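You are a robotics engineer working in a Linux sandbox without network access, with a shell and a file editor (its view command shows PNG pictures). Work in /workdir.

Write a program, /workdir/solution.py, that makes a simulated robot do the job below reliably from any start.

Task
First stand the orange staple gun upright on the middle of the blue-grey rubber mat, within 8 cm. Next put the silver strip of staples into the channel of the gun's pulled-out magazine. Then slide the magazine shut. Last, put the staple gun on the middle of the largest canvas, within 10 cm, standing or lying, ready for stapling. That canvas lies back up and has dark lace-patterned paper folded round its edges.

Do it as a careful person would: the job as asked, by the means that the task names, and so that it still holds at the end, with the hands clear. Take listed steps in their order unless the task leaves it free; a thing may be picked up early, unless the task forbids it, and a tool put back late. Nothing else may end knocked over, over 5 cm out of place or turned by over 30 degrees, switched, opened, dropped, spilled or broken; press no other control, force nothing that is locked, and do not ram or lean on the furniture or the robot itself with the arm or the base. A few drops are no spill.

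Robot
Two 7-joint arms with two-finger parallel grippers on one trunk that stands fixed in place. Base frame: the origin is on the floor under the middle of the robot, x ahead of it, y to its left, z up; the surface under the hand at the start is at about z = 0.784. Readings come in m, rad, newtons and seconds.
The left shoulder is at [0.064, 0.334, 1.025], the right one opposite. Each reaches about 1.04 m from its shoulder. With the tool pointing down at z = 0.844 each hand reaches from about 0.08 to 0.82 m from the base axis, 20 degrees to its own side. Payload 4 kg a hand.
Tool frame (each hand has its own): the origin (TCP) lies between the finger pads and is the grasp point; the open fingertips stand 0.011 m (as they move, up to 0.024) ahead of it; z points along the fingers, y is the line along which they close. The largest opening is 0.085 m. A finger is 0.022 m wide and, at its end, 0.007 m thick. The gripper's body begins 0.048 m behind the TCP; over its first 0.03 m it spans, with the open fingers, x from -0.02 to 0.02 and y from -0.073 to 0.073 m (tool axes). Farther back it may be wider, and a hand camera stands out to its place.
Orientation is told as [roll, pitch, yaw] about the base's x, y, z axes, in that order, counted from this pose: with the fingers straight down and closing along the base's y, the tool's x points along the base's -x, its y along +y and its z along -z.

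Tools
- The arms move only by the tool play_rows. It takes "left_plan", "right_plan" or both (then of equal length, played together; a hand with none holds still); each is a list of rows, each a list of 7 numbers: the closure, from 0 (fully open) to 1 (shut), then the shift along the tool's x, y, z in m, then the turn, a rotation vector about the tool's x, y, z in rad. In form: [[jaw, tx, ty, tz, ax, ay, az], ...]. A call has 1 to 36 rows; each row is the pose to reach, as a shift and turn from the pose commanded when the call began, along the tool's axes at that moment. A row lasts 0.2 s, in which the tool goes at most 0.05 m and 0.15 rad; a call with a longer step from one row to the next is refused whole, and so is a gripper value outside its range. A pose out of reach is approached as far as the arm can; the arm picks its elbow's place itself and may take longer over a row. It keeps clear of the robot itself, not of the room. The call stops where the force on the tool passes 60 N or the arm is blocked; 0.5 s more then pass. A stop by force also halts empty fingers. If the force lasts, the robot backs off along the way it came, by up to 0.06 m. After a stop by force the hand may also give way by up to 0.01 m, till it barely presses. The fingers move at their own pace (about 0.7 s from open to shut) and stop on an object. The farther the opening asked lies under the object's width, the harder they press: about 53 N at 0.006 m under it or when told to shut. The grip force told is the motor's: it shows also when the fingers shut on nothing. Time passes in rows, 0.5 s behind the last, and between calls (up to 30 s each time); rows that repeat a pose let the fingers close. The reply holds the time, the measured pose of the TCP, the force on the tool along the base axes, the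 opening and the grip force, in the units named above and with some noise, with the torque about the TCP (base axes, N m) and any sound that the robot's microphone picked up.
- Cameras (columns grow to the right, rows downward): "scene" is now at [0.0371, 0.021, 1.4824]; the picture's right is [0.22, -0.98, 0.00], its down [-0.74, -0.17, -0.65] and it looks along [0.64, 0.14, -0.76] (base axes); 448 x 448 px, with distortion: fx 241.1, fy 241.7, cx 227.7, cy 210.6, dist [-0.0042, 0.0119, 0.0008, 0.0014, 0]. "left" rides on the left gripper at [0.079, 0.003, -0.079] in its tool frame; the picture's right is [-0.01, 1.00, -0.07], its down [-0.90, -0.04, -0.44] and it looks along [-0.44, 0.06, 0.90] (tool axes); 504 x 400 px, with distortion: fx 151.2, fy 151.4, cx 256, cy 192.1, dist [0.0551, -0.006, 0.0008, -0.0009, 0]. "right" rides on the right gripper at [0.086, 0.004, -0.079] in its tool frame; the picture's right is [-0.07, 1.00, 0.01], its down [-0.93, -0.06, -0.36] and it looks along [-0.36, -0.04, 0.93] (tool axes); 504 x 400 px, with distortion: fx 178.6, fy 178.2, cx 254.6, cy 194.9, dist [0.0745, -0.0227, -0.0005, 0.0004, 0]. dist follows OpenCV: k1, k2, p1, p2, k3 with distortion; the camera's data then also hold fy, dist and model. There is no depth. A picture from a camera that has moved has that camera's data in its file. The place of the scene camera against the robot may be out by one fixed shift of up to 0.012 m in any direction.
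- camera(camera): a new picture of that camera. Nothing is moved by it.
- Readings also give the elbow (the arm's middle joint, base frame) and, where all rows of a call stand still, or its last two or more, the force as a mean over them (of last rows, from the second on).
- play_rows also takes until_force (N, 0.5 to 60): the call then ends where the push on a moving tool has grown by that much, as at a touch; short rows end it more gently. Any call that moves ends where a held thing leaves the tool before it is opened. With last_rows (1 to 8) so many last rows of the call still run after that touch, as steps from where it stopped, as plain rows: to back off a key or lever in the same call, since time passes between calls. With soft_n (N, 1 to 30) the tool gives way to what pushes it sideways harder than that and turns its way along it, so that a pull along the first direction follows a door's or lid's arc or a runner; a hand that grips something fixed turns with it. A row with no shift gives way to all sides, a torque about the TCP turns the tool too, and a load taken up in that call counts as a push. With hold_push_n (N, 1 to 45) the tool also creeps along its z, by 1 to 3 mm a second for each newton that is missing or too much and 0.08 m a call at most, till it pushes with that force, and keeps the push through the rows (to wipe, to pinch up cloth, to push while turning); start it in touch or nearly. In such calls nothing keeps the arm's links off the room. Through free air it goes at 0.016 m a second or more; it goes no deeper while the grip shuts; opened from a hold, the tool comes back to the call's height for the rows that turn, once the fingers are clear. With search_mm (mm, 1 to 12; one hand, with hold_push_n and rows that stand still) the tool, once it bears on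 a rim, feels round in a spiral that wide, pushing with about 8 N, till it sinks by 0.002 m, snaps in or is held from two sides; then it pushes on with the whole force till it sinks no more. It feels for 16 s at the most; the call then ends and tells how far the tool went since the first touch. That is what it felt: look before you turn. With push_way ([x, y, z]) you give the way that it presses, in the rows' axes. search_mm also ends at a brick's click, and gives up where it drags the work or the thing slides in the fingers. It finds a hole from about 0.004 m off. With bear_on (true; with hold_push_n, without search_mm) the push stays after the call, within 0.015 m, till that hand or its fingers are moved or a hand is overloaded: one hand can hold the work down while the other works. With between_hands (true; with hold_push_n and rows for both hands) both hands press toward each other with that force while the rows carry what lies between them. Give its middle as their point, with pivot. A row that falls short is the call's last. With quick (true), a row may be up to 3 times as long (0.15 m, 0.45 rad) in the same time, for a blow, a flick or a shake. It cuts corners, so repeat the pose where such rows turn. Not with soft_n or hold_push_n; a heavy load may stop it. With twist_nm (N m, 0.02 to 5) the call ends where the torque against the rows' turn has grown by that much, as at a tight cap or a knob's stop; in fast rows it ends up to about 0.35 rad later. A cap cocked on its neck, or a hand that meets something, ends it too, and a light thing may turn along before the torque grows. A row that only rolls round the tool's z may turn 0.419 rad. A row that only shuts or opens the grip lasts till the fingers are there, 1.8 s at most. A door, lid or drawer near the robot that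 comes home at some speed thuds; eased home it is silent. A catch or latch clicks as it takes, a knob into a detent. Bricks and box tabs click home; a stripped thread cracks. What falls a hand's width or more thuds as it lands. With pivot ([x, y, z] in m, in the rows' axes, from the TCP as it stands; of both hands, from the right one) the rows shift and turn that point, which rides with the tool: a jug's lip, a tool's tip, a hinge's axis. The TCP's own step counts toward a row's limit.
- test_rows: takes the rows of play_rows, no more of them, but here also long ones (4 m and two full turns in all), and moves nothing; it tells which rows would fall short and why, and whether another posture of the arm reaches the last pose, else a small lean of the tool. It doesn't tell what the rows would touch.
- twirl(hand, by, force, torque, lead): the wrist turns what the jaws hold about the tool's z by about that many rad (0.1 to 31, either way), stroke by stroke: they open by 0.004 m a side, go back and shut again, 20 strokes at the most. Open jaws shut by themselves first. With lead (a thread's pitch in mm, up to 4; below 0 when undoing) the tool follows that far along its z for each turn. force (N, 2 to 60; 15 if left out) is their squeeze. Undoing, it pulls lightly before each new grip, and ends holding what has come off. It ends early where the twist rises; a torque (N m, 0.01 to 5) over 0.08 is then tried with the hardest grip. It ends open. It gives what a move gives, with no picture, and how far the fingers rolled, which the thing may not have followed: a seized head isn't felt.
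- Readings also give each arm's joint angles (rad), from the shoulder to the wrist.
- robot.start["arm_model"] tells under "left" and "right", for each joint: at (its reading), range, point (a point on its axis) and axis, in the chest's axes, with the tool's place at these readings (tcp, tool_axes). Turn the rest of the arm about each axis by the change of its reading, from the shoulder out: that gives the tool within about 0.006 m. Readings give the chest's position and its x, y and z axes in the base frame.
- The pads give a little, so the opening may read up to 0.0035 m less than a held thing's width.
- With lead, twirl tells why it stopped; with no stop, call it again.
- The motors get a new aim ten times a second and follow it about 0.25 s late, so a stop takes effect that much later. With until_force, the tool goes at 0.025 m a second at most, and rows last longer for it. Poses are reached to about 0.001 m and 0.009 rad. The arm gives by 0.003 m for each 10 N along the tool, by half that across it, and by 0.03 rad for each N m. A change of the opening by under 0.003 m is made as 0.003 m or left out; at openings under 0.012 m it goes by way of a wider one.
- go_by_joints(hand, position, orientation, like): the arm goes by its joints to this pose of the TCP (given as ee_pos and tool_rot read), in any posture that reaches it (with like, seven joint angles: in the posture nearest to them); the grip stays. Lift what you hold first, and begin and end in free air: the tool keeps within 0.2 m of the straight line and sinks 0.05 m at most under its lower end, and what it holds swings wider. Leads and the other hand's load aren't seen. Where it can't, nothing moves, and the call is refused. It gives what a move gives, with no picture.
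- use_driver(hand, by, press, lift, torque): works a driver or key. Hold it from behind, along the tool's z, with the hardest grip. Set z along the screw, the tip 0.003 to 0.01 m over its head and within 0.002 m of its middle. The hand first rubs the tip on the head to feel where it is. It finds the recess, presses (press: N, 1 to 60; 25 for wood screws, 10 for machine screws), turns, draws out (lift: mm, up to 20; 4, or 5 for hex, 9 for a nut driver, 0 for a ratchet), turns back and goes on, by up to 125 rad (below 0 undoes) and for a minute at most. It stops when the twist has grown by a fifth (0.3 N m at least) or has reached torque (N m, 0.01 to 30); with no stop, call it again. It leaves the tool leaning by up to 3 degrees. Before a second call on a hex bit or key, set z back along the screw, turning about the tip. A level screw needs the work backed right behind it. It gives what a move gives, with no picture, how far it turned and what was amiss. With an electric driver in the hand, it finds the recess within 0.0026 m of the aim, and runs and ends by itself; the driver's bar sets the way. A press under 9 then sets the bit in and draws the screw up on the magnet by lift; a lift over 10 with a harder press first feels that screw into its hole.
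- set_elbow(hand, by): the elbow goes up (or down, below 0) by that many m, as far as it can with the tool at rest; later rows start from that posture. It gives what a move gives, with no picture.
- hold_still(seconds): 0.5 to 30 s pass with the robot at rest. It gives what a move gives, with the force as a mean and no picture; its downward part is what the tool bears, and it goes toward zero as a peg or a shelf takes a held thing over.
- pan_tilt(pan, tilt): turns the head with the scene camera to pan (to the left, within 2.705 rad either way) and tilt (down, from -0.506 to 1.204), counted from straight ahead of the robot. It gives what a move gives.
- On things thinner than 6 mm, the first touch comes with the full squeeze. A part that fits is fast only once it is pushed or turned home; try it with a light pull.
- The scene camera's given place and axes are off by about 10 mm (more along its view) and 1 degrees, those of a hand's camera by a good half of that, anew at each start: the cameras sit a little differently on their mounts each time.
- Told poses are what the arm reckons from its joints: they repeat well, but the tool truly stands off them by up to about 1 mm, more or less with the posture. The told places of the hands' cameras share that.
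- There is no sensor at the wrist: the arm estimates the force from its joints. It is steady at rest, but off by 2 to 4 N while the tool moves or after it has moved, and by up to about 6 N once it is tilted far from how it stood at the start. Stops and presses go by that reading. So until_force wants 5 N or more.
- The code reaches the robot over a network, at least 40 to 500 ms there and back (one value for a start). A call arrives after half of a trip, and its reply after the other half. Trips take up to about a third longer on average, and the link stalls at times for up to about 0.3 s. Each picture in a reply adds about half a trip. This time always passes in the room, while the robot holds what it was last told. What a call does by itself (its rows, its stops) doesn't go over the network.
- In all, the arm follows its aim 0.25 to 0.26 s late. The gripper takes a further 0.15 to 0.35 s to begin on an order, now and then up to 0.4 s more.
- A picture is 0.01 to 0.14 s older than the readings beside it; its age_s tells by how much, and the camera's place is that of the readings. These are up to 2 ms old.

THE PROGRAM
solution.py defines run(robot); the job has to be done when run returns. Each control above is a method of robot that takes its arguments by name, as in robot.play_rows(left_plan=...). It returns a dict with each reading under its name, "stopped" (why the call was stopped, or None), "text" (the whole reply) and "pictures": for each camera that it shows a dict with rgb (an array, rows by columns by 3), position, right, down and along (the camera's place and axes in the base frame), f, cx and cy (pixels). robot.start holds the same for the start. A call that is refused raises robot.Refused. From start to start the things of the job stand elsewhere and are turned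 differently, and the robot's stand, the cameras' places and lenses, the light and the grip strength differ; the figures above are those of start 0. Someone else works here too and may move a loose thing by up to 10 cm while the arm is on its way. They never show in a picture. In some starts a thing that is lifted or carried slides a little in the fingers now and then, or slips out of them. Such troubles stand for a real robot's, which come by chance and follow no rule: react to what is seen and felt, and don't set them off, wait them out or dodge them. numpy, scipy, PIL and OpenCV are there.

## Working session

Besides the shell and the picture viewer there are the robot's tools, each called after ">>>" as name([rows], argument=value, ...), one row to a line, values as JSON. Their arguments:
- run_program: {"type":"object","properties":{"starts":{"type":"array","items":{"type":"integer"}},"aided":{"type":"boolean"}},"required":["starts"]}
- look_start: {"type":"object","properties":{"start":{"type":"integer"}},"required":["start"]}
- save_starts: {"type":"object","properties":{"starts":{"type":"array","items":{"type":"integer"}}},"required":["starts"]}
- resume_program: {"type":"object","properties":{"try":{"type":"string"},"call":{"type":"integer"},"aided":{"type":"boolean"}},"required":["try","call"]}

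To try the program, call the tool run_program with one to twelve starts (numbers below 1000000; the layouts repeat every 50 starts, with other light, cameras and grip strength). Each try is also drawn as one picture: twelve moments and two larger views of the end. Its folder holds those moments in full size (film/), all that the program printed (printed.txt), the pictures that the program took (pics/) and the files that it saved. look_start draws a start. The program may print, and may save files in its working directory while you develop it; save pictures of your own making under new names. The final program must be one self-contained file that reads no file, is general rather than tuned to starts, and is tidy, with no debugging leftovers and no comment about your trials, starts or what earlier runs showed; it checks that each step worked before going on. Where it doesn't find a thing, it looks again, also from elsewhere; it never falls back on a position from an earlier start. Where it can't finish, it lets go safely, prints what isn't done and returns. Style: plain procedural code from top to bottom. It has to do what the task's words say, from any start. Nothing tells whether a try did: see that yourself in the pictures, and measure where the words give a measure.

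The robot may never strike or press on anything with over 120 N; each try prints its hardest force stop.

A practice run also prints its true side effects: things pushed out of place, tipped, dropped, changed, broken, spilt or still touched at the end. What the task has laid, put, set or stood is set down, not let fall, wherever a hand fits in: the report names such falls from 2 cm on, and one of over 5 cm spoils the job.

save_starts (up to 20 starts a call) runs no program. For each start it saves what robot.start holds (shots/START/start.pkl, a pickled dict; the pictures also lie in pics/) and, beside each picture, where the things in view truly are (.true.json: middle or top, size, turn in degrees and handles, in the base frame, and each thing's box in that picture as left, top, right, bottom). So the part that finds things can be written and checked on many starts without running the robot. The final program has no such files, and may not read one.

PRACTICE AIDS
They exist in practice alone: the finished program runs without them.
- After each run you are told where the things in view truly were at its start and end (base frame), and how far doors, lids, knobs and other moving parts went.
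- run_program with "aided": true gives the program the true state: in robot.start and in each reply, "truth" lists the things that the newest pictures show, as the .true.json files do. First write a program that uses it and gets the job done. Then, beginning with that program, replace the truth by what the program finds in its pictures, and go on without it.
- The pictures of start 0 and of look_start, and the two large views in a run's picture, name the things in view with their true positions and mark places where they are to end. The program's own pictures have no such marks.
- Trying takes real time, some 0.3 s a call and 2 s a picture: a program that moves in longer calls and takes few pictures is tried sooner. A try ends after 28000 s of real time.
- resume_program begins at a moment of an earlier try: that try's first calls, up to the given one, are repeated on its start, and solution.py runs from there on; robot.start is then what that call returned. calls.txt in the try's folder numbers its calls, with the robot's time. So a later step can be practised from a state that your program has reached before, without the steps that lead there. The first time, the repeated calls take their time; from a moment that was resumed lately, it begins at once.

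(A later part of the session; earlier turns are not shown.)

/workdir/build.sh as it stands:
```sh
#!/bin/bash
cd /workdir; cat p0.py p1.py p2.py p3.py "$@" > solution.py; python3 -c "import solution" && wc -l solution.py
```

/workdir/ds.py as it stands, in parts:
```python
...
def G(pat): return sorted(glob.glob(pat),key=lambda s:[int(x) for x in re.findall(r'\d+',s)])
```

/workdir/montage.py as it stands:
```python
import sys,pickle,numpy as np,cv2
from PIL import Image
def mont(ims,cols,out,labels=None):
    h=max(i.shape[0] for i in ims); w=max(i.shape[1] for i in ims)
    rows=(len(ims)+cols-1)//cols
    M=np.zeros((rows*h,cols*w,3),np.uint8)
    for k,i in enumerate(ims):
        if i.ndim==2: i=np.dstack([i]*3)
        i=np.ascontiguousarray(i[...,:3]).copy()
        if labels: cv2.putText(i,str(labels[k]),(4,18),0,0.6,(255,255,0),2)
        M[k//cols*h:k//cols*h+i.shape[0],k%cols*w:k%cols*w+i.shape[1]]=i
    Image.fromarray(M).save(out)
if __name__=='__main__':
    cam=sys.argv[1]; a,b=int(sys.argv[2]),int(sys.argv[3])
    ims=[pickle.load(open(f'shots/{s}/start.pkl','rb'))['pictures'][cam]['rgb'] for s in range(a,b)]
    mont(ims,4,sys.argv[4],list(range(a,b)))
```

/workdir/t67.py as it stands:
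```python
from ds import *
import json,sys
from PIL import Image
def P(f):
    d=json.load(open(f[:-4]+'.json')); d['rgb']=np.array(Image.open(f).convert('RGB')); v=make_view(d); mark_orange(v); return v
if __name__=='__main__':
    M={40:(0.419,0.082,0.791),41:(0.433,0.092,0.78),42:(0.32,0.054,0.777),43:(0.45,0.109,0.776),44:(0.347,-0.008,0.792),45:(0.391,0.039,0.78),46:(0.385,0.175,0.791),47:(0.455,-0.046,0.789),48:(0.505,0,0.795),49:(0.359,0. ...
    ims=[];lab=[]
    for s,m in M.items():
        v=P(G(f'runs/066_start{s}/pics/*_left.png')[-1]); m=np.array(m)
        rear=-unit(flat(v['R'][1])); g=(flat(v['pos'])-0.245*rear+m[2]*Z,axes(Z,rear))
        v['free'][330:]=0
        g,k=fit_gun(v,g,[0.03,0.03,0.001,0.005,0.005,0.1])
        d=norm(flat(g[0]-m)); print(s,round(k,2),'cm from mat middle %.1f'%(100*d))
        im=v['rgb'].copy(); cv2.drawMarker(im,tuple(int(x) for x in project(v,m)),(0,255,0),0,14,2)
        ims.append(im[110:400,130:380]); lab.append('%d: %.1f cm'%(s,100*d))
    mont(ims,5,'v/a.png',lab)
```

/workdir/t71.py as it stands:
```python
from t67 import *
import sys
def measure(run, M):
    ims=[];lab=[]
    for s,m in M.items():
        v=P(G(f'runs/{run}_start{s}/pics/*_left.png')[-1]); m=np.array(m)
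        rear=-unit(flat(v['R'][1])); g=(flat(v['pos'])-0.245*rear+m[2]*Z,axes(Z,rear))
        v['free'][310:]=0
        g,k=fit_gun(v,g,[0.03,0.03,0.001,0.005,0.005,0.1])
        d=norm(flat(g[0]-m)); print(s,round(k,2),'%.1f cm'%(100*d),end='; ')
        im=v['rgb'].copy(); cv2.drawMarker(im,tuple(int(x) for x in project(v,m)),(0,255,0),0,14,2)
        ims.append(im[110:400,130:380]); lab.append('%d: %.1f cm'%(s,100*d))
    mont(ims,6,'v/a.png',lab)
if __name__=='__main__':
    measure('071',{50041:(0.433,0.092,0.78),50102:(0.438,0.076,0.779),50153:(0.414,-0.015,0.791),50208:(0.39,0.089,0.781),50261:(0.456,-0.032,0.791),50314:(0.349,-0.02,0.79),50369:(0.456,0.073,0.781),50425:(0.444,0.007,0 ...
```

View /workdir/v/a.png

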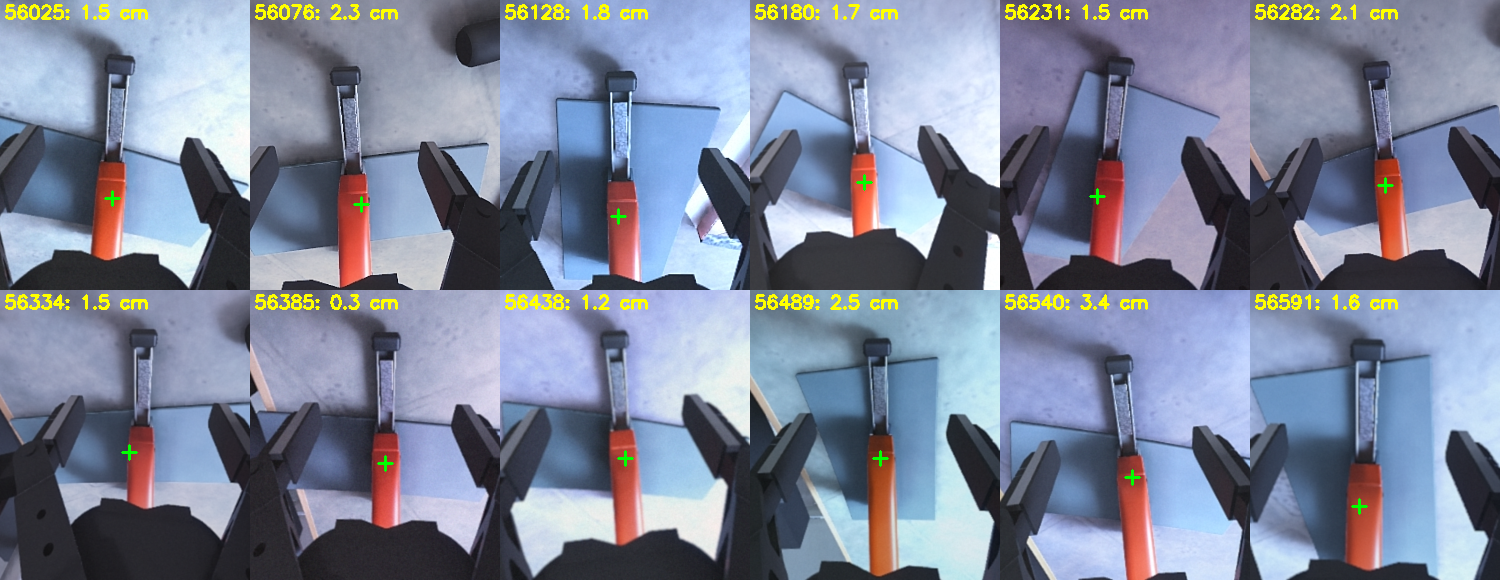

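>>> run_program(starts=[57042,57093,57144,57196,57247,57299,57300,57356,57409,57463,57517,57571])

```text
start 57042: the program ran to its end; ended at 539 s after 297 calls; force stops 0; side effects: none; picture: runs/080_start57042/film.png
truly, at the start (base frame, m): staple gun middle [0.529, -0.15, 0.786], turned -155.0 degrees; iron rest top [0.321, 0.054, 0.777], turned -164.0 degrees; strip of staples middle [0.34, 0.5, 0.776], turned 143.0 degrees; staple channel top [0.462, -0.009, 0.786], turned -155.0 degrees; staple magazine middle [0.465, 0.008, 0.785], slid to 0.095 (shut 0.0, open 0.095); large canvas middle [0.798, 0.182, 0.78], turned 179.0 degrees; staple gun lever middle [0.605, -0.139, 0.785], turned to -0.0 degrees (shut 0.0, open 27.0); silicone iron rest middle [0.321, 0.054, 0.775], turned -164.0 degrees; staple lifter middle [0.582, 0.571, 0.783], turned -2.0 degrees; staple box middle [0.526, 0.656, 0.782], turned -77.0 degrees
truly, at the end (base frame, m): staple gun middle [0.786, 0.172, 0.832], turned -45.0 degrees; iron rest top [0.306, 0.049, 0.777], turned -164.0 degrees; strip of staples middle [16.009, -29.646, -100.004], turned -170.0 degrees; staple channel top [0.822, 0.208, 0.776], turned -45.0 degrees; staple magazine middle [0.834, 0.22, 0.781], slid to 0.0 (shut 0.0, open 0.095); large canvas middle [0.797, 0.182, 0.78], turned 179.0 degrees; staple lifter middle [0.582, 0.571, 0.783], turned -2.0 degrees; staple box middle [0.526, 0.656, 0.782], turned -77.0 degrees; pine offcut middle [0.485, 0.803, 0.782], turned 44.0 degrees; small canvas middle [0.706, -0.548, 0.78], turned -82.0 degrees; teal dotted cotton middle [0.707, -0.548, 0.772], its own corners [[0.551, -0.432, 0.772], [0.59, -0.7, 0.772], [0.859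, -0.663, 0.772], [0.82, -0.395, 0.772]], 100% lying open
truly, parts that move: staple magazine slides from 0 (shut) to 95 (open) mm: 95 at the start, 0 to 95 on the way, 0 at the end; staple gun lever turns from 0 (shut) to 27 (open) degrees: -0 at the start, -0 to -0 on the way, -0 at the end

start 57093: the program ran to its end; ended at 368 s after 226 calls; force stops 0; side effects: none; picture: runs/080_start57093/film.png
truly, at the start (base frame, m): staple gun middle [0.543, -0.219, 0.784], turned -156.0 degrees; iron rest top [0.45, 0.109, 0.776], turned -66.0 degrees; strip of staples middle [0.473, 0.392, 0.774], turned -2.0 degrees; staple channel top [0.478, -0.076, 0.784], turned -156.0 degrees; staple magazine middle [0.481, -0.059, 0.784], slid to 0.095 (shut 0.0, open 0.095); large canvas middle [0.84, 0.091, 0.779], turned -161.0 degrees; staple gun lever middle [0.619, -0.208, 0.784], turned to -0.0 degrees (shut 0.0, open 27.0); silicone iron rest middle [0.45, 0.109, 0.773], turned -66.0 degrees; staple lifter middle [0.607, 0.502, 0.781], turned -2.0 degrees
truly, at the end (base frame, m): staple gun middle [0.828, 0.086, 0.831], turned -36.0 degrees; iron rest top [0.45, 0.109, 0.776], turned -66.0 degrees; strip of staples middle [15.549, -29.959, -100.006], turned -1.0 degrees; staple channel top [0.858, 0.127, 0.775], turned -36.0 degrees; staple magazine middle [0.868, 0.141, 0.779], slid to 0.0 (shut 0.0, open 0.095); large canvas middle [0.839, 0.092, 0.779], turned -161.0 degrees; staple box middle [0.532, 0.601, 0.78], turned -130.0 degrees; staple lifter middle [0.607, 0.502, 0.781], turned -2.0 degrees; pine offcut middle [0.519, 0.76, 0.78], turned 1.0 degrees; sanding block middle [0.543, 0.839, 0.785], turned -1.0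 degrees
truly, parts that move: staple magazine slides from 0 (shut) to 95 (open) mm: 95 at the start, -0 to 95 on the way, 0 at the end; staple gun lever turns from 0 (shut) to 27 (open) degrees: -0 at the start, -0 to -0 on the way, -0 at the end
Setback while standing the gun on the mat: the gun is no longer where it was seen

start 57144: the program ran to its end; ended at 328 s after 189 calls; force stops 0; side effects: none; picture: runs/080_start57144/film.png
truly, at the start (base frame, m): staple gun middle [0.47, -0.275, 0.801], turned 161.0 degrees; iron rest top [0.347, -0.008, 0.792], turned -105.0 degrees; strip of staples middle [0.289, 0.407, 0.79], turned 32.0 degrees; staple channel top [0.424, -0.125, 0.804], turned 161.0 degrees; staple magazine middle [0.43, -0.109, 0.804], slid to 0.0949 (shut 0.0, open 0.095); large canvas middle [0.776, -0.027, 0.795], turned 152.0 degrees; staple gun lever middle [0.547, -0.274, 0.799], turned to -0.0 degrees (shut 0.0, open 27.0); silicone iron rest middle [0.347, -0.008, 0.789], turned -105.0 degrees
truly, at the end (base frame, m): staple gun middle [0.757, -0.028, 0.847], turned -71.0 degrees; iron rest top [0.347, -0.008, 0.792], turned -105.0 degrees; strip of staples middle [11.492, -31.709, -99.99], turned -1.0 degrees; staple magazine middle [0.821, -0.006, 0.796], slid to 0.0 (shut 0.0, open 0.095); large canvas middle [0.776, -0.027, 0.795], turned 152.0 degrees; staple box middle [0.559, 0.532, 0.796], turned -48.0 degrees; staple lifter middle [0.627, 0.427, 0.798], turned -6.0 degrees; pine offcut middle [0.575, 0.687, 0.796], turned -19.0 degrees; silicone iron rest middle [0.347, -0.008, 0.789], turned -105.0 degrees; sanding block middle [0.606, 0.773, 0.801], turned -9.0 degrees
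truly, parts that move: staple magazine slides from 0 (shut) to 95 (open) mm: 94.9 at the start, 0 to 94.9 on the way, 0 at the end; staple gun lever turns from 0 (shut) to 27 (open) degrees: -0 at the start, -0 to -0 on the way, -0 at the end

start 57196: the program ran to its end; ended at 325 s after 187 calls; force stops 0; side effects: none; picture: runs/080_start57196/film.png
truly, at the start (base frame, m): staple gun middle [0.519, -0.185, 0.799], turned -156.0 degrees; iron rest top [0.386, 0.174, 0.791], turned -91.0 degrees; strip of staples middle [0.43, 0.293, 0.789], turned -76.0 degrees; staple channel top [0.453, -0.042, 0.799], turned -156.0 degrees; staple magazine middle [0.457, -0.025, 0.799], slid to 0.095 (shut 0.0, open 0.095); large canvas middle [0.914, 0.142, 0.794], turned 106.0 degrees; silicone iron rest middle [0.386, 0.174, 0.788], turned -91.0 degrees; staple gun lever middle [0.595, -0.174, 0.799], turned to -0.0 degrees (shut 0.0, open 27.0); staple lifter middle [0.58, 0.532, 0.796], turned -12.0 degrees; claw hammer middle [0.691, 0.446, 0.8], turned 7.0 degrees; staple box middle [0.526, 0.618, 0.795], turned -98.0 degrees
truly, at the end (base frame, m): staple gun middle [0.906, 0.132, 0.846], turned -40.0 degrees; iron rest top [0.386, 0.174, 0.791], turned -91.0 degrees; strip of staples middle [15.524, -29.925, -99.991], turned 8.0 degrees; staple channel top [0.939, 0.171, 0.79], turned -40.0 degrees; staple magazine middle [0.95, 0.184, 0.794], slid to 0.0 (shut 0.0, open 0.095); large canvas middle [0.914, 0.142, 0.794], turned 106.0 degrees; staple lifter middle [0.58, 0.532, 0.796], turned -12.0 degrees; staple box middle [0.526, 0.618, 0.795], turned -98.0 degrees; pine offcut middle [0.449, 0.771, 0.795], turned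 4.0 degrees; silicone iron rest middle [0.386, 0.174, 0.788], turned -91.0 degrees; small canvas middle [0.689, -0.585, 0.794], turned -82.0 degrees; teal dotted cotton middle [0.69, -0.585, 0.786], its own corners [[0.536, -0.467, 0.786], [0.57, -0.735, 0.786], [0.84, -0.702, 0.786], [0.806, -0.434, 0.786]], 100% lying open
truly, parts that move: staple magazine slides from 0 (shut) to 95 (open) mm: 95 at the start, 0 to 95 on the way, 0 at the end; staple gun lever turns from 0 (shut) to 27 (open) degrees: -0 at the start, -0 to -0 on the way, -0 at the end

start 57247: the program ran to its end; ended at 336 s after 192 calls; force stops 0; side effects: none; picture: runs/080_start57247/film.png
truly, at the start (base frame, m): staple gun middle [0.512, -0.272, 0.801], turned 152.0 degrees; iron rest top [0.455, -0.046, 0.789], turned -8.0 degrees; strip of staples middle [0.361, 0.126, 0.788], turned -62.0 degrees; staple channel top [0.468, -0.122, 0.81], turned 152.0 degrees; staple magazine middle [0.474, -0.105, 0.81], slid to 0.095 (shut 0.0, open 0.095); large canvas middle [0.817, -0.035, 0.792], turned -122.0 degrees; staple gun lever middle [0.589, -0.272, 0.796], turned to -0.0 degrees (shut 0.0, open 27.0); silicone iron rest middle [0.455, -0.046, 0.787], turned -8.0 degrees
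truly, at the end (base frame, m): staple gun middle [0.812, -0.04, 0.845], turned -79.0 degrees; iron rest top [0.455, -0.046, 0.789], turned -8.0 degrees; strip of staples middle [11.126, -31.846, -99.992], turned 2.0 degrees; staple magazine middle [0.878, -0.027, 0.793], slid to 0.0 (shut 0.0, open 0.095); large canvas middle [0.817, -0.035, 0.792], turned -122.0 degrees; silicone iron rest middle [0.455, -0.046, 0.787], turned -8.0 degrees; staple box middle [0.631, 0.535, 0.794], turned -62.0 degrees; staple lifter middle [0.672, 0.429, 0.795], turned -18.0 degrees; pine offcut middle [0.604, 0.67, 0.794], turned 9.0 degrees
truly, parts that move: staple magazine slides from 0 (shut) to 95 (open) mm: 95 at the start, -0 to 95 on the way, 0 at the end; staple gun lever turns from 0 (shut) to 27 (open) degrees: -0 at the start, -0 to -0 on the way, -0 at the end

start 57299: the program ran to its end; ended at 359 s after 201 calls; force stops 0; side effects: none; picture: runs/080_start57299/film.png
truly, at the start (base frame, m): staple gun middle [0.571, -0.18, 0.794], turned -152.0 degrees; iron rest top [0.359, 0.05, 0.785], turned 12.0 degrees; strip of staples middle [0.363, 0.388, 0.784], turned -118.0 degrees; staple channel top [0.498, -0.041, 0.794], turned -152.0 degrees; staple magazine middle [0.5, -0.024, 0.794], slid to 0.095 (shut 0.0, open 0.095); large canvas middle [0.829, 0.121, 0.788], turned 40.0 degrees; silicone iron rest middle [0.359, 0.05, 0.783], turned 12.0 degrees; staple gun lever middle [0.646, -0.165, 0.793], turned to -0.0 degrees (shut 0.0, open 27.0); staple lifter middle [0.594, 0.531, 0.791], turned 2.0 degrees; black lace paper middle [0.829, 0.123, 0.784], its own corners [[0.825, -0.083, 0.797], [1.038, 0.11, 0.802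], [0.847, 0.337, 0.78], [0.628, 0.15, 0.799]], 87% lying open; claw hammer middle [0.676, 0.447, 0.794], turned 16.0 degrees
truly, at the end (base frame, m): staple gun middle [0.833, 0.117, 0.841], turned -79.0 degrees; iron rest top [0.359, 0.05, 0.785], turned 12.0 degrees; strip of staples middle [17.153, -29.07, -99.996], turned -3.0 degrees; staple magazine middle [0.9, 0.13, 0.789], slid to 0.0 (shut 0.0, open 0.095); large canvas middle [0.829, 0.121, 0.788], turned 40.0 degrees; staple lifter middle [0.594, 0.531, 0.791], turned 2.0 degrees; staple box middle [0.514, 0.638, 0.79], turned -40.0 degrees; pine offcut middle [0.514, 0.768, 0.79], turned 13.0 degrees
truly, parts that move: staple magazine slides from 0 (shut) to 95 (open) mm: 95 at the start, -0 to 95 on the way, 0 at the end; staple gun lever turns from 0 (shut) to 27 (open) degrees: -0 at the start, -0 to -0 on the way, -0 at the end

start 57300: the program ran to its end; ended at 504 s after 248 calls; force stops 0; side effects: none; picture: runs/080_start57300/film.png
truly, at the start (base frame, m): staple gun middle [0.549, -0.161, 0.797], turned -153.0 degrees; iron rest top [0.451, 0.163, 0.789], turned -80.0 degrees; strip of staples middle [0.337, 0.401, 0.787], turned 62.0 degrees; staple channel top [0.478, -0.022, 0.797], turned -153.0 degrees; staple magazine middle [0.481, -0.004, 0.797], slid to 0.095 (shut 0.0, open 0.095); large canvas middle [0.913, 0.179, 0.792], turned -82.0 degrees; silicone iron rest middle [0.451, 0.163, 0.786], turned -80.0 degrees; staple gun lever middle [0.625, -0.148, 0.797], turned to -0.0 degrees (shut 0.0, open 27.0)
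truly, at the end (base frame, m): staple gun middle [0.899, 0.148, 0.844], turned -39.0 degrees; iron rest top [0.451, 0.164, 0.789], turned -80.0 degrees; strip of staples middle [16.732, -29.277, -99.993], turned 178.0 degrees; staple channel top [0.932, 0.188, 0.788], turned -39.0 degrees; staple magazine middle [0.942, 0.201, 0.793], slid to 0.0 (shut 0.0, open 0.095); large canvas middle [0.913, 0.18, 0.792], turned -82.0 degrees; staple lifter middle [0.596, 0.562, 0.795], turned -4.0 degrees; staple box middle [0.505, 0.656, 0.793], turned -32.0 degrees; pine offcut middle [0.511, 0.768, 0.793], turned -6.0 degrees; silicone iron rest middle [0.451, 0.164, 0.786], turned -80.0 degrees; small canvas middle [0.736, -0.554, 0.792], turned -80.0 degrees; sanding block middle [0.441, 0.894, 0.798], turned 0.0 degrees; teal dotted cotton middle [0.736, -0.555, 0.784], its own corners [[0.578, -0.442, 0.784], [0.623, -0.709, 0.784], [0.891, -0.666, 0.784], [0.846, -0.399, 0.784]], 100% lying open
truly, parts that move: staple magazine slides from 0 (shut) to 95 (open) mm: 95 at the start, -0 to 95 on the way, 0 at the end; staple gun lever turns from 0 (shut) to 27 (open) degrees: -0 at the start, -0 to -0 on the way, -0 at the end
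Setback while standing the gun on the mat: the gun is no longer where it was seen
Setback while standing the gun on the mat: the right hand lost its hold

start 57356: the program ran to its end; ended at 346 s after 193 calls; force stops 0; side effects: none; picture: runs/080_start57356/film.png
truly, at the start (base frame, m): staple gun middle [0.579, -0.359, 0.798], turned 166.0 degrees; iron rest top [0.531, -0.123, 0.789], turned 80.0 degrees; strip of staples middle [0.343, 0.308, 0.787], turned 14.0 degrees; staple channel top [0.52, -0.214, 0.801], turned 166.0 degrees; staple magazine middle [0.524, -0.197, 0.801], slid to 0.0949 (shut 0.0, open 0.095); large canvas middle [0.935, -0.032, 0.792], turned -169.0 degrees; silicone iron rest middle [0.531, -0.123, 0.786], turned 80.0 degrees; staple gun lever middle [0.656, -0.352, 0.796], turned to -0.0 degrees (shut 0.0, open 27.0); staple lifter middle [0.686, 0.362, 0.794], turned 0.0 degrees
truly, at the end (base frame, m): staple gun middle [0.926, -0.038, 0.844], turned -46.0 degrees; iron rest top [0.531, -0.123, 0.789], turned 80.0 degrees; strip of staples middle [14.291, -30.717, -99.993], turned 1.0 degrees; staple channel top [0.963, -0.003, 0.788], turned -46.0 degrees; staple magazine middle [0.975, 0.009, 0.792], slid to 0.0 (shut 0.0, open 0.095); large canvas middle [0.935, -0.032, 0.792], turned -169.0 degrees; silicone iron rest middle [0.531, -0.123, 0.786], turned 80.0 degrees; pine offcut middle [0.583, 0.588, 0.793], turned 29.0 degrees; staple box middle [0.603, 0.452, 0.793], turned -82.0 degrees; sanding block middle [0.623, 0.697, 0.798], turned -4.0 degrees; staple lifter middle [0.686, 0.362, 0.794], turned 0.0 degrees
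truly, parts that move: staple magazine slides from 0 (shut) to 95 (open) mm: 94.9 at the start, 0 to 95 on the way, 0 at the end; staple gun lever turns from 0 (shut) to 27 (open) degrees: -0 at the start, -0 to -0 on the way, -0 at the end

start 57409: the program ran to its end; ended at 416 s after 229 calls; force stops 0; side effects: none; picture: runs/080_start57409/film.png
truly, at the start (base frame, m): staple gun middle [0.493, -0.271, 0.793], turned 158.0 degrees; iron rest top [0.467, 0.03, 0.784], turned 9.0 degrees; strip of staples middle [0.334, 0.264, 0.782], turned -86.0 degrees; staple channel top [0.455, -0.119, 0.796], turned 158.0 degrees; staple magazine middle [0.462, -0.103, 0.796], slid to 0.0949 (shut 0.0, open 0.095); large canvas middle [0.784, -0.126, 0.787], turned 177.0 degrees; silicone iron rest middle [0.467, 0.03, 0.781], turned 9.0 degrees; staple gun lever middle [0.57, -0.274, 0.791], turned to -0.0 degrees (shut 0.0, open 27.0)
truly, at the end (base frame, m): staple gun middle [0.77, -0.133, 0.839], turned -49.0 degrees; iron rest top [0.467, 0.03, 0.784], turned 9.0 degrees; strip of staples middle [9.814, -32.251, -99.998], turned -1.0 degrees; staple channel top [0.808, -0.099, 0.783], turned -49.0 degrees; staple magazine middle [0.821, -0.088, 0.787], slid to 0.0 (shut 0.0, open 0.095); large canvas middle [0.784, -0.126, 0.787], turned 177.0 degrees; staple box middle [0.636, 0.515, 0.788], turned -133.0 degrees; staple lifter middle [0.691, 0.419, 0.789], turned -7.0 degrees; staple gun lever middle [0.774, -0.129, 0.916], turned to -0.0 degrees (shut 0.0, open 27.0); pine offcut middle [0.66, 0.691, 0.788], turned -25.0 degrees; silicone iron rest middle [0.467, 0.03, 0.781], turned 9.0 degrees
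truly, parts that move: staple magazine slides from 0 (shut) to 95 (open) mm: 94.9 at the start, 0 to 95 on the way, 0 at the end; staple gun lever turns from 0 (shut) to 27 (open) degrees: -0 at the start, -0 to -0 on the way, -0 at the end
Setback while standing the gun on the mat: the right hand lost its hold
Setback while putting the gun on the canvas: the right hand lost its hold

start 57463: the program ran to its end; ended at 422 s after 265 calls; force stops 0; side effects: none; picture: runs/080_start57463/film.png
truly, at the start (base frame, m): staple gun middle [0.567, -0.165, 0.786], turned -155.0 degrees; iron rest top [0.46, 0.19, 0.777], turned -86.0 degrees; strip of staples middle [0.361, 0.324, 0.776], turned 125.0 degrees; staple channel top [0.501, -0.023, 0.786], turned -155.0 degrees; staple magazine middle [0.505, -0.005, 0.786], slid to 0.095 (shut 0.0, open 0.095); large canvas middle [0.814, 0.085, 0.78], turned -78.0 degrees; staple gun lever middle [0.643, -0.154, 0.785], turned to -0.0 degrees (shut 0.0, open 27.0); silicone iron rest middle [0.46, 0.19, 0.775], turned -86.0 degrees; staple lifter middle [0.634, 0.555, 0.783], turned -6.0 degrees
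truly, at the end (base frame, m): staple gun middle [0.809, 0.078, 0.833], turned -36.0 degrees; iron rest top [0.46, 0.19, 0.777], turned -86.0 degrees; strip of staples middle [15.692, -29.844, -100.004], turned 178.0 degrees; staple channel top [0.84, 0.119, 0.777], turned -36.0 degrees; staple magazine middle [0.85, 0.133, 0.781], slid to 0.0 (shut 0.0, open 0.095); large canvas middle [0.814, 0.085, 0.78], turned -78.0 degrees; staple lifter middle [0.634, 0.555, 0.783], turned -6.0 degrees; staple box middle [0.568, 0.652, 0.782], turned -76.0 degrees; pine offcut middle [0.502, 0.79, 0.782], turned 31.0 degrees; silicone iron rest middle [0.46, 0.19, 0.775], turned -86.0 degrees
truly, parts that move: staple magazine slides from 0 (shut) to 95 (open) mm: 95 at the start, -0 to 95 on the way, 0 at the end; staple gun lever turns from 0 (shut) to 27 (open) degrees: -0 at the start, -0 to -0 on the way, -0 at the end
Setback while loading the strip: the left hand lost its hold

start 57517: the program ran to its end; ended at 487 s after 224 calls; force stops 0; side effects: none; picture: runs/080_start57517/film.png
truly, at the start (base frame, m): staple gun middle [0.526, -0.246, 0.796], turned 164.0 degrees; iron rest top [0.375, 0.029, 0.787], turned 32.0 degrees; strip of staples middle [0.679, 0.245, 0.785], turned 94.0 degrees; staple channel top [0.473, -0.099, 0.799], turned 164.0 degrees; staple magazine middle [0.477, -0.082, 0.799], slid to 0.0949 (shut 0.0, open 0.095); large canvas middle [0.847, -0.08, 0.79], turned 177.0 degrees; silicone iron rest middle [0.375, 0.029, 0.784], turned 32.0 degrees; staple gun lever middle [0.603, -0.242, 0.794], turned to -0.0 degrees (shut 0.0, open 27.0)
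truly, at the end (base frame, m): staple gun middle [0.835, -0.088, 0.842], turned -47.0 degrees; iron rest top [0.375, 0.029, 0.787], turned 32.0 degrees; strip of staples middle [13.074, -31.103, -99.995], turned 179.0 degrees; staple channel top [0.872, -0.053, 0.786], turned -47.0 degrees; staple magazine middle [0.885, -0.041, 0.791], slid to 0.0 (shut 0.0, open 0.095); large canvas middle [0.847, -0.08, 0.79], turned 177.0 degrees; staple box middle [0.591, 0.557, 0.791], turned -117.0 degrees; staple lifter middle [0.646, 0.462, 0.793], turned -2.0 degrees; pine offcut middle [0.593, 0.727, 0.791], turned -19.0 degrees; silicone iron rest middle [0.375, 0.029, 0.784], turned 32.0 degrees
truly, parts that move: staple magazine slides from 0 (shut) to 95 (open) mm: 94.9 at the start, 0 to 95 on the way, 0 at the end; staple gun lever turns from 0 (shut) to 27 (open) degrees: -0 at the start, -0 to -0 on the way, -0 at the end
Setback while putting the gun on the canvas: the right hand lost its hold
Setback while putting the gun on the canvas: the gun is no longer where it was seen

start 57571: the program ran to its end; ended at 331 s after 183 calls; force stops 0; side effects: none; picture: runs/080_start57571/film.png
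truly, at the start (base frame, m): staple gun middle [0.487, -0.198, 0.802], turned 165.0 degrees; iron rest top [0.428, 0.104, 0.793], turned -153.0 degrees; strip of staples middle [0.303, 0.326, 0.791], turned -56.0 degrees; staple channel top [0.429, -0.053, 0.805], turned 165.0 degrees; staple magazine middle [0.433, -0.036, 0.805], slid to 0.0949 (shut 0.0, open 0.095); large canvas middle [0.788, 0.107, 0.796], turned -73.0 degrees; staple gun lever middle [0.564, -0.191, 0.8], turned to -0.0 degrees (shut 0.0, open 27.0); silicone iron rest middle [0.428, 0.104, 0.79], turned -153.0 degrees
truly, at the end (base frame, m): staple gun middle [0.786, 0.101, 0.848], turned -34.0 degrees; iron rest top [0.427, 0.102, 0.793], turned -153.0 degrees; strip of staples middle [13.925, -30.678, -99.989], turned -1.0 degrees; staple channel top [0.814, 0.143, 0.792], turned -34.0 degrees; staple magazine middle [0.824, 0.157, 0.796], slid to 0.0 (shut 0.0, open 0.095); large canvas middle [0.788, 0.107, 0.796], turned -73.0 degrees; staple lifter middle [0.584, 0.511, 0.798], turned -4.0 degrees; staple box middle [0.523, 0.622, 0.797], turned -94.0 degrees; pine offcut middle [0.479, 0.766, 0.797], turned 17.0 degrees; small canvas middle [0.635, -0.607, 0.796], turned -85.0 degrees; teal dotted cotton middle [0.635, -0.607, 0.788], its own corners [[0.488, -0.481, 0.788], [0.508, -0.75, 0.788], [0.779, -0.732, 0.788], [0.759, -0.462, 0.788]], 100% lying open
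truly, parts that move: staple magazine slides from 0 (shut) to 95 (open) mm: 94.9 at the start, -0 to 94.9 on the way, 0 at the end; staple gun lever turns from 0 (shut) to 27 (open) degrees: -0 at the start, -0 to -0 on the way, -0 at the end
```

```bash
cd /workdir && python3 -c "
from t71 import measure
measure('080',{57042:(0.306,0.049,0.777),57093:(0.45,0.109,0.776),57144:(0.347,-0.008,0.792),57196:(0.386,0.174,0.791),57247:(0.455,-0.046,0.789),57299:(0.359,0.05,0.785),57300:(0.451,0.163,0.789),57356:(0.531,-0.123,0.789),57409:(0.467,0.03,0.784),57463:(0.46,0.19,0.777),57517:(0.375,0.029,0.787),57571:(0.427,0.102,0.793)})"
python3 - <<'EOF'
from ds import *
from PIL import Image
fs=G('runs/080_start57042/pics/*_right.png')[6:34]
mont([cv2.resize(np.array(Image.open(f).convert('RGB')),None,fx=0.45,fy=0.45) for f in fs],7,'v/b.png',[os.path.basename(f)[:3] for f in fs])
EOF
```

```text
57042 0.54 5.1 cm; 57093 0.65 0.9 cm; 57144 0.86 4.0 cm; 57196 0.61 2.2 cm; 57247 0.93 2.7 cm; 57299 0.59 3.2 cm; 57300 0.73 1.8 cm; 57356 0.86 2.7 cm; 57409 0.67 1.4 cm; 57463 0.56 0.9 cm; 57517 0.57 1.6 cm; 57571 0.63 1.3 cm; 
```

View /workdir/v/a.png

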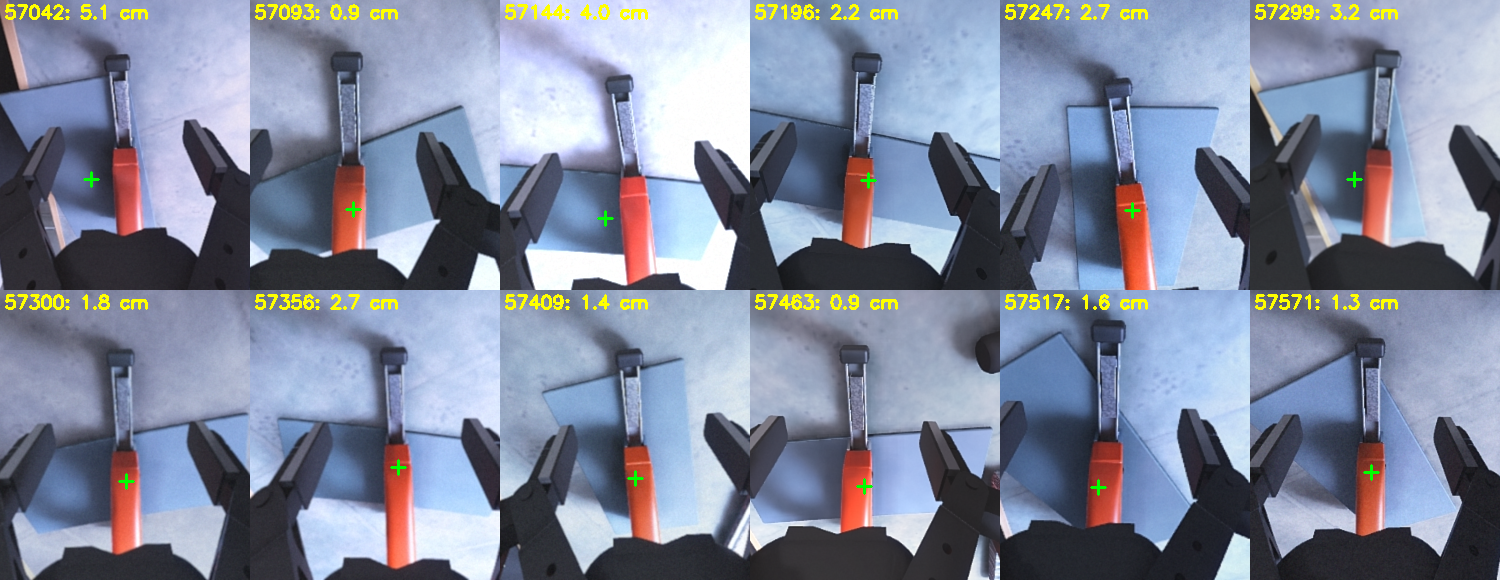

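View /workdir/v/b.png

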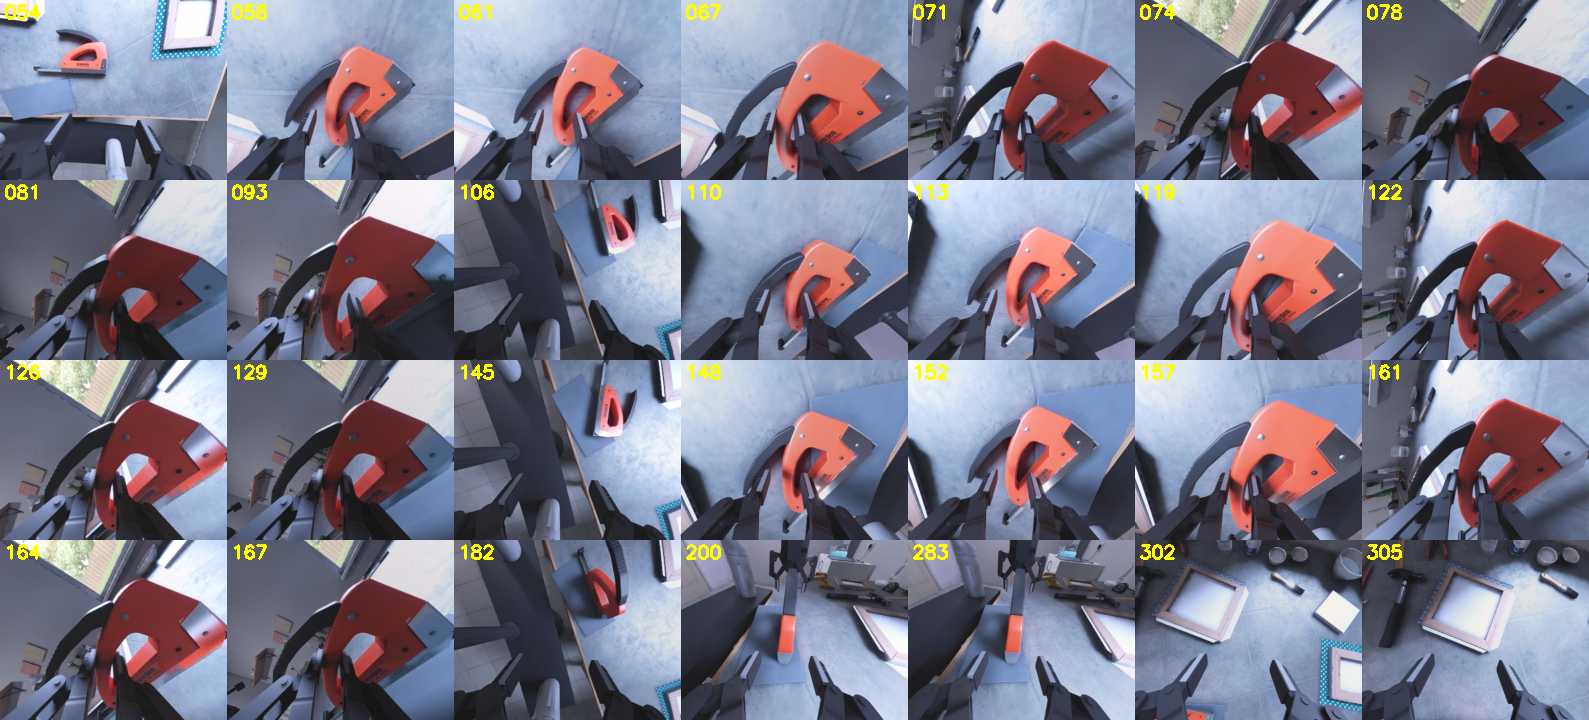

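```bash
cd /workdir && for d in runs/0[4-8]*; do s=${d##*start}; if [[ $s =~ ^[0-9]+$ ]] && (( s % 50 == 42 || s % 50 == 10 || s % 50 == 14 )); then echo $d $(wc -l < $d/calls.txt); fi; done; cat lg.sh; ./build.sh dbg.py
```

```text
runs/057_start20510 236
runs/058_start20510 907
runs/063_start30214 192
runs/066_start42 887
runs/067_start40342 196
runs/067_start41110 194
runs/071_start50314 186
runs/072_start51542 291
runs/073_start51542 281
runs/075_start52310 189
runs/077_start54210 194
runs/078_start55364 195
runs/080_start57042 297
#!/bin/bash
# lg.sh run from to : compact log between call numbers
awk -v a=$2 -v b=$3 '/^   [0-9]+ /{n=$1} n>=a && n<=b' /workdir/runs/$1/printed.txt | sed 's/ silic.*large/ large/; s/strip \[[^]]*\] [^ ]*//; s/play_r //; s/stopped in row/row/; s/ (right hand)//; s/ (left hand)//' | grep -v -E "^> .* (None|view|True|False) [0-9.]*s$" | cut -c1-${4:-190}
1452 solution.py
```

>>> run_program(starts=[57042], aided=true)

```text
start 57042: the program ran to its end; ended at 681 s after 439 calls; force stops 0; side effects: none; picture: runs/081_start57042/film.png
truly, at the start (base frame, m): staple gun middle [0.529, -0.15, 0.786], turned -155.0 degrees; iron rest top [0.321, 0.054, 0.777], turned -164.0 degrees; strip of staples middle [0.34, 0.5, 0.776], turned 143.0 degrees; staple channel top [0.462, -0.009, 0.786], turned -155.0 degrees; staple magazine middle [0.465, 0.008, 0.785], slid to 0.095 (shut 0.0, open 0.095); large canvas middle [0.798, 0.182, 0.78], turned 179.0 degrees; staple gun lever middle [0.605, -0.139, 0.785], turned to -0.0 degrees (shut 0.0, open 27.0); silicone iron rest middle [0.321, 0.054, 0.775], turned -164.0 degrees; staple lifter middle [0.582, 0.571, 0.783], turned -2.0 degrees; staple box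 middle [0.526, 0.656, 0.782], turned -77.0 degrees
truly, at the end (base frame, m): staple gun middle [0.793, 0.174, 0.832], turned -45.0 degrees; iron rest top [0.317, 0.053, 0.777], turned -164.0 degrees; strip of staples middle [16.009, -29.646, -100.004], turned -170.0 degrees; staple channel top [0.829, 0.211, 0.776], turned -45.0 degrees; staple magazine middle [0.841, 0.223, 0.781], slid to 0.0 (shut 0.0, open 0.095); large canvas middle [0.797, 0.182, 0.78], turned 179.0 degrees; staple lifter middle [0.582, 0.571, 0.783], turned -2.0 degrees; staple box middle [0.526, 0.656, 0.782], turned -77.0 degrees; pine offcut middle [0.485, 0.803, 0.782], turned 44.0 degrees; small canvas middle [0.706, -0.548, 0.78], turned -82.0 degrees; teal dotted cotton middle [0.707, -0.548, 0.772], its own corners [[0.551, -0.432, 0.772], [0.59, -0.7, 0.772], [0.859, -0.663, 0.772], [0.82, -0.395, 0.772]], 100% lying open
truly, parts that move: staple magazine slides from 0 (shut) to 95 (open) mm: 95 at the start, -0 to 95 on the way, 0 at the end; staple gun lever turns from 0 (shut) to 27 (open) degrees: -0 at the start, -0 to -0 on the way, -0 at the end
```

```bash
cd /workdir && ./build.sh && md5sum solution.py && ./lg.sh 081_start57042 62 95 230; grep -c "stand_up_by_handle/check_grip\|place_on_mat" runs/081_start57042/printed.txt; grep "place_on_mat" runs/081_start57042/printed.txt | cut -c1-200
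```

```text
1384 solution.py
6a690f87fe643db843b358d63cc9d36d  solution.py
   62 pic right TRUE ([0.3633 0.0436 0.8175] rpy[-1.1  0.6 99.2])  large [0.798, 0.182, 0.78] 179.0/0
> fit check_grip (([0.3632 0.0427 0.8171] rpy[-1.2  0.3 99.6]) 0.9165) guess ([0.3623 0.0431 0.8169] rpy[-0.3 -0.  99.5])
   63 R t123 [0.344, 0.0475, 0.8679] F[-0.5, -1.5, -1.7] o0.0264/61 q[ 1.64  1.25  0.    2.13 -1.48 -1.64 -1.38] el1.16 7 row 17: the force on the tool changed by as mu 
   64 R t125 [0.3441, 0.0477, 0.8679] F[-0.8, -1.5, -3.2] o0.0260/61 q[ 1.64  1.25  0.    2.13 -1.48 -1.64 -1.37] el1.16 7 row 3: the force on the tool changed by as muc 
   65 R t126 [0.3441, 0.0477, 0.868] F[-0.6, -1.4, 0.9] o0.0464/0 q[ 1.64  1.25  0.    2.13 -1.48 -1.64 -1.36] el1.16   
   66 R t127 [0.3441, 0.0477, 0.8678] F[-0.8, -1.4, 0.8] o0.0464/0 q[ 1.64  1.25  0.    2.13 -1.48 -1.64 -1.36] el1.16   
   67 R t128 [0.3165, 0.0433, 0.8665] F[-0.2, -2.7, 0.6] o0.0464/0 q[ 1.64  1.26 -0.09  2.12 -1.54 -1.72 -1.37] el1.16   
   68 R t130 [0.3169, 0.0438, 0.9826] F[-1.6, -1.9, -0.3] o0.0464/0 q[ 1.57  0.93 -0.19  2.24 -1.52 -1.77 -1.15] el1.28   
   69 R t131 [0.3164, 0.0435, 1.0514] F[-1.1, -2.0, -0.3] o0.0464/0 q[ 1.61  0.71 -0.14  2.26 -1.53 -1.7  -0.96] el1.35   
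   70 go_by_ R t135 [0.6999, -0.201, 1.1001] F[-1.1, -0.6, 0.1] o0.0464/0 q[ 0.38  0.55  0.02  2.15 -0.4  -1.16 -0.98] el1.38   
   71 go_by_ R t140 [0.6503, -0.34, 1.0798] F[0.4, 0.2, 1.3] o0.0464/0 q[-0.09  0.22 -0.08  1.81  0.    0.33 -0.59] el1.44   
   72 go_by_ R t143 [0.42, -0.3401, 1.0202] F[1.0, 2.2, 0.8] o0.0464/0 q[-0.05  0.16 -0.03  1.78  0.    1.21  0.02] el1.44   
   73 R t146 [0.1682, -0.0779, 1.046] F[-0.3, 0.2, -0.1] o0.0852/0 q[ 0.42 -0.36 -0.44  2.16 -0.32  1.    0.5 ] el1.42   
   75 pic right TRUE ([0.364  0.044  0.7775] rpy[ 0.   0.  99.2])  large [0.798, 0.182, 0.78] 179.0/0
> find_gun/search_gun (([0.3667 0.0451 0.7751] rpy[-0.4 -0.4 99.3]) 0.8467) 0.4s
> follow/find_rectangle ([0.322 0.056 0.778] 1.8500 0.5328) 0.4s
> follow/find_rectangle ([0.322 0.056 0.778] 1.8500 0.5328) 0.6s
> do_job/follow ([0.322 0.052 0.778] 1.8500) 1.1s
   76 go_by_ R t152 [0.4199, -0.3406, 1.0199] F[0.5, -0.9, 1.4] o0.0852/0 q[-0.05  0.16 -0.01  1.78  0.    1.21  0.03] el1.44   
   77 L t155 [0.3313, 0.2506, 0.9817] F[1.0, 1.0, 0.8] o0.0852/0 q[ 0.46  0.02  0.18  2.07 -0.    1.06 -2.01] el1.45   
   78 L t156 [0.3318, 0.2512, 0.9772] F[0.7, 0.9, 1.6] o0.0852/0 q[ 0.45  0.02  0.18  2.08 -0.01  1.04 -2.  ] el1.45   
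   80 pic left TRUE ([0.364  0.044  0.7775] rpy[ 0.   0.  99.2])  large [0.798, 0.182, 0.78] 179.0/0
> fit look_into_channel (([0.3646 0.0425 0.7753] rpy[-0.5 -0.4 99.6]) 0.7961) guess ([0.3667 0.0451 0.7751] rpy[-0.4 -0.4 99.3])
   81 L t159 [0.3368, 0.2056, 0.8564] F[0.6, 0.2, 0.5] o0.0852/0 q[ 0.52  0.3   0.13  2.24 -0.06  0.6  -2.09] el1.43   
   83 pic left TRUE ([0.364  0.044  0.7775] rpy[ 0.   0.  99.2])  large [0.798, 0.182, 0.78] 179.0/0
   84 pic left TRUE ([0.364  0.044  0.7775] rpy[ 0.   0.  99.2])  large [0.798, 0.182, 0.78] 179.0/0
   85 pic left TRUE ([0.364  0.044  0.7775] rpy[ 0.   0.  99.2])  large [0.798, 0.182, 0.78] 179.0/0
   86 pic left TRUE ([0.364  0.044  0.7775] rpy[ 0.   0.  99.2])  large [0.798, 0.182, 0.78] 179.0/0
> fit look_into_channel (([0.3654 0.0436 0.7781] rpy[ 0.  -0.  99.6]) 0.9298) guess ([0.3646 0.0425 0.778 ] rpy[ 0.   0.  99.6])
> look_into_channel/centre_on_channel (([0.3651 0.0435 0.778 ] rpy[ 0.   0.  99.4]) 2.3281) 0.4s
> look_into_channel/channel_end 0.1930 0.0s
> look_into_channel/speckle_in_channel 0.0014514923 0.0s
   87 L t163 [0.3365, 0.2059, 0.9822] F[0.5, -0.2, -0.6] o0.0276/0 q[ 0.55  0.06  0.14  2.01 -0.    1.06 -2.14] el1.45   
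   88 L t166 [0.3403, 0.4974, 0.9821] F[-0.2, -0.2, 0.5] o0.0276/0 q[-0.29  0.12  0.28  1.96 -0.04  1.08 -0.32] el1.44   
   89 L t168 [0.3399, 0.4985, 0.8888] F[1.0, -0.2, 0.6] o0.0276/0 q[-0.32  0.27  0.27  2.13 -0.11  0.75 -0.24] el1.43   
   91 pic left TRUE ([0.364  0.044  0.7775] rpy[ 0.   0.  99.2])  large [0.798, 0.182, 0.78] 179.0/0
   92 pic left TRUE ([0.364  0.044  0.7775] rpy[ 0.   0.  99.2])  large [0.798, 0.182, 0.78] 179.0/0
   93 pic left TRUE ([0.364  0.044  0.7775] rpy[ 0.   0.  99.2])  large [0.798, 0.182, 0.78] 179.0/0
   94 pic left TRUE ([0.364  0.044  0.7775] rpy[ 0.   0.  99.2])  large [0.798, 0.182, 0.78] 179.0/0
> hover_over_strip/find_strips (([0.3408 0.4992 0.78  ] 0.9425 0.8972)) 2.7s
   95 L t175 [0.3403, 0.5008, 0.8198] F[1.8, -0.9, 1.4] o0.0276/0 q[-0.37  0.44  0.23  2.21 -0.2   0.51 -0.19] el1.41   
1
> do_job/place_on_mat ([0.362 0.042 0.778] rpy[  0.   0. 100.]) 0.2s
```

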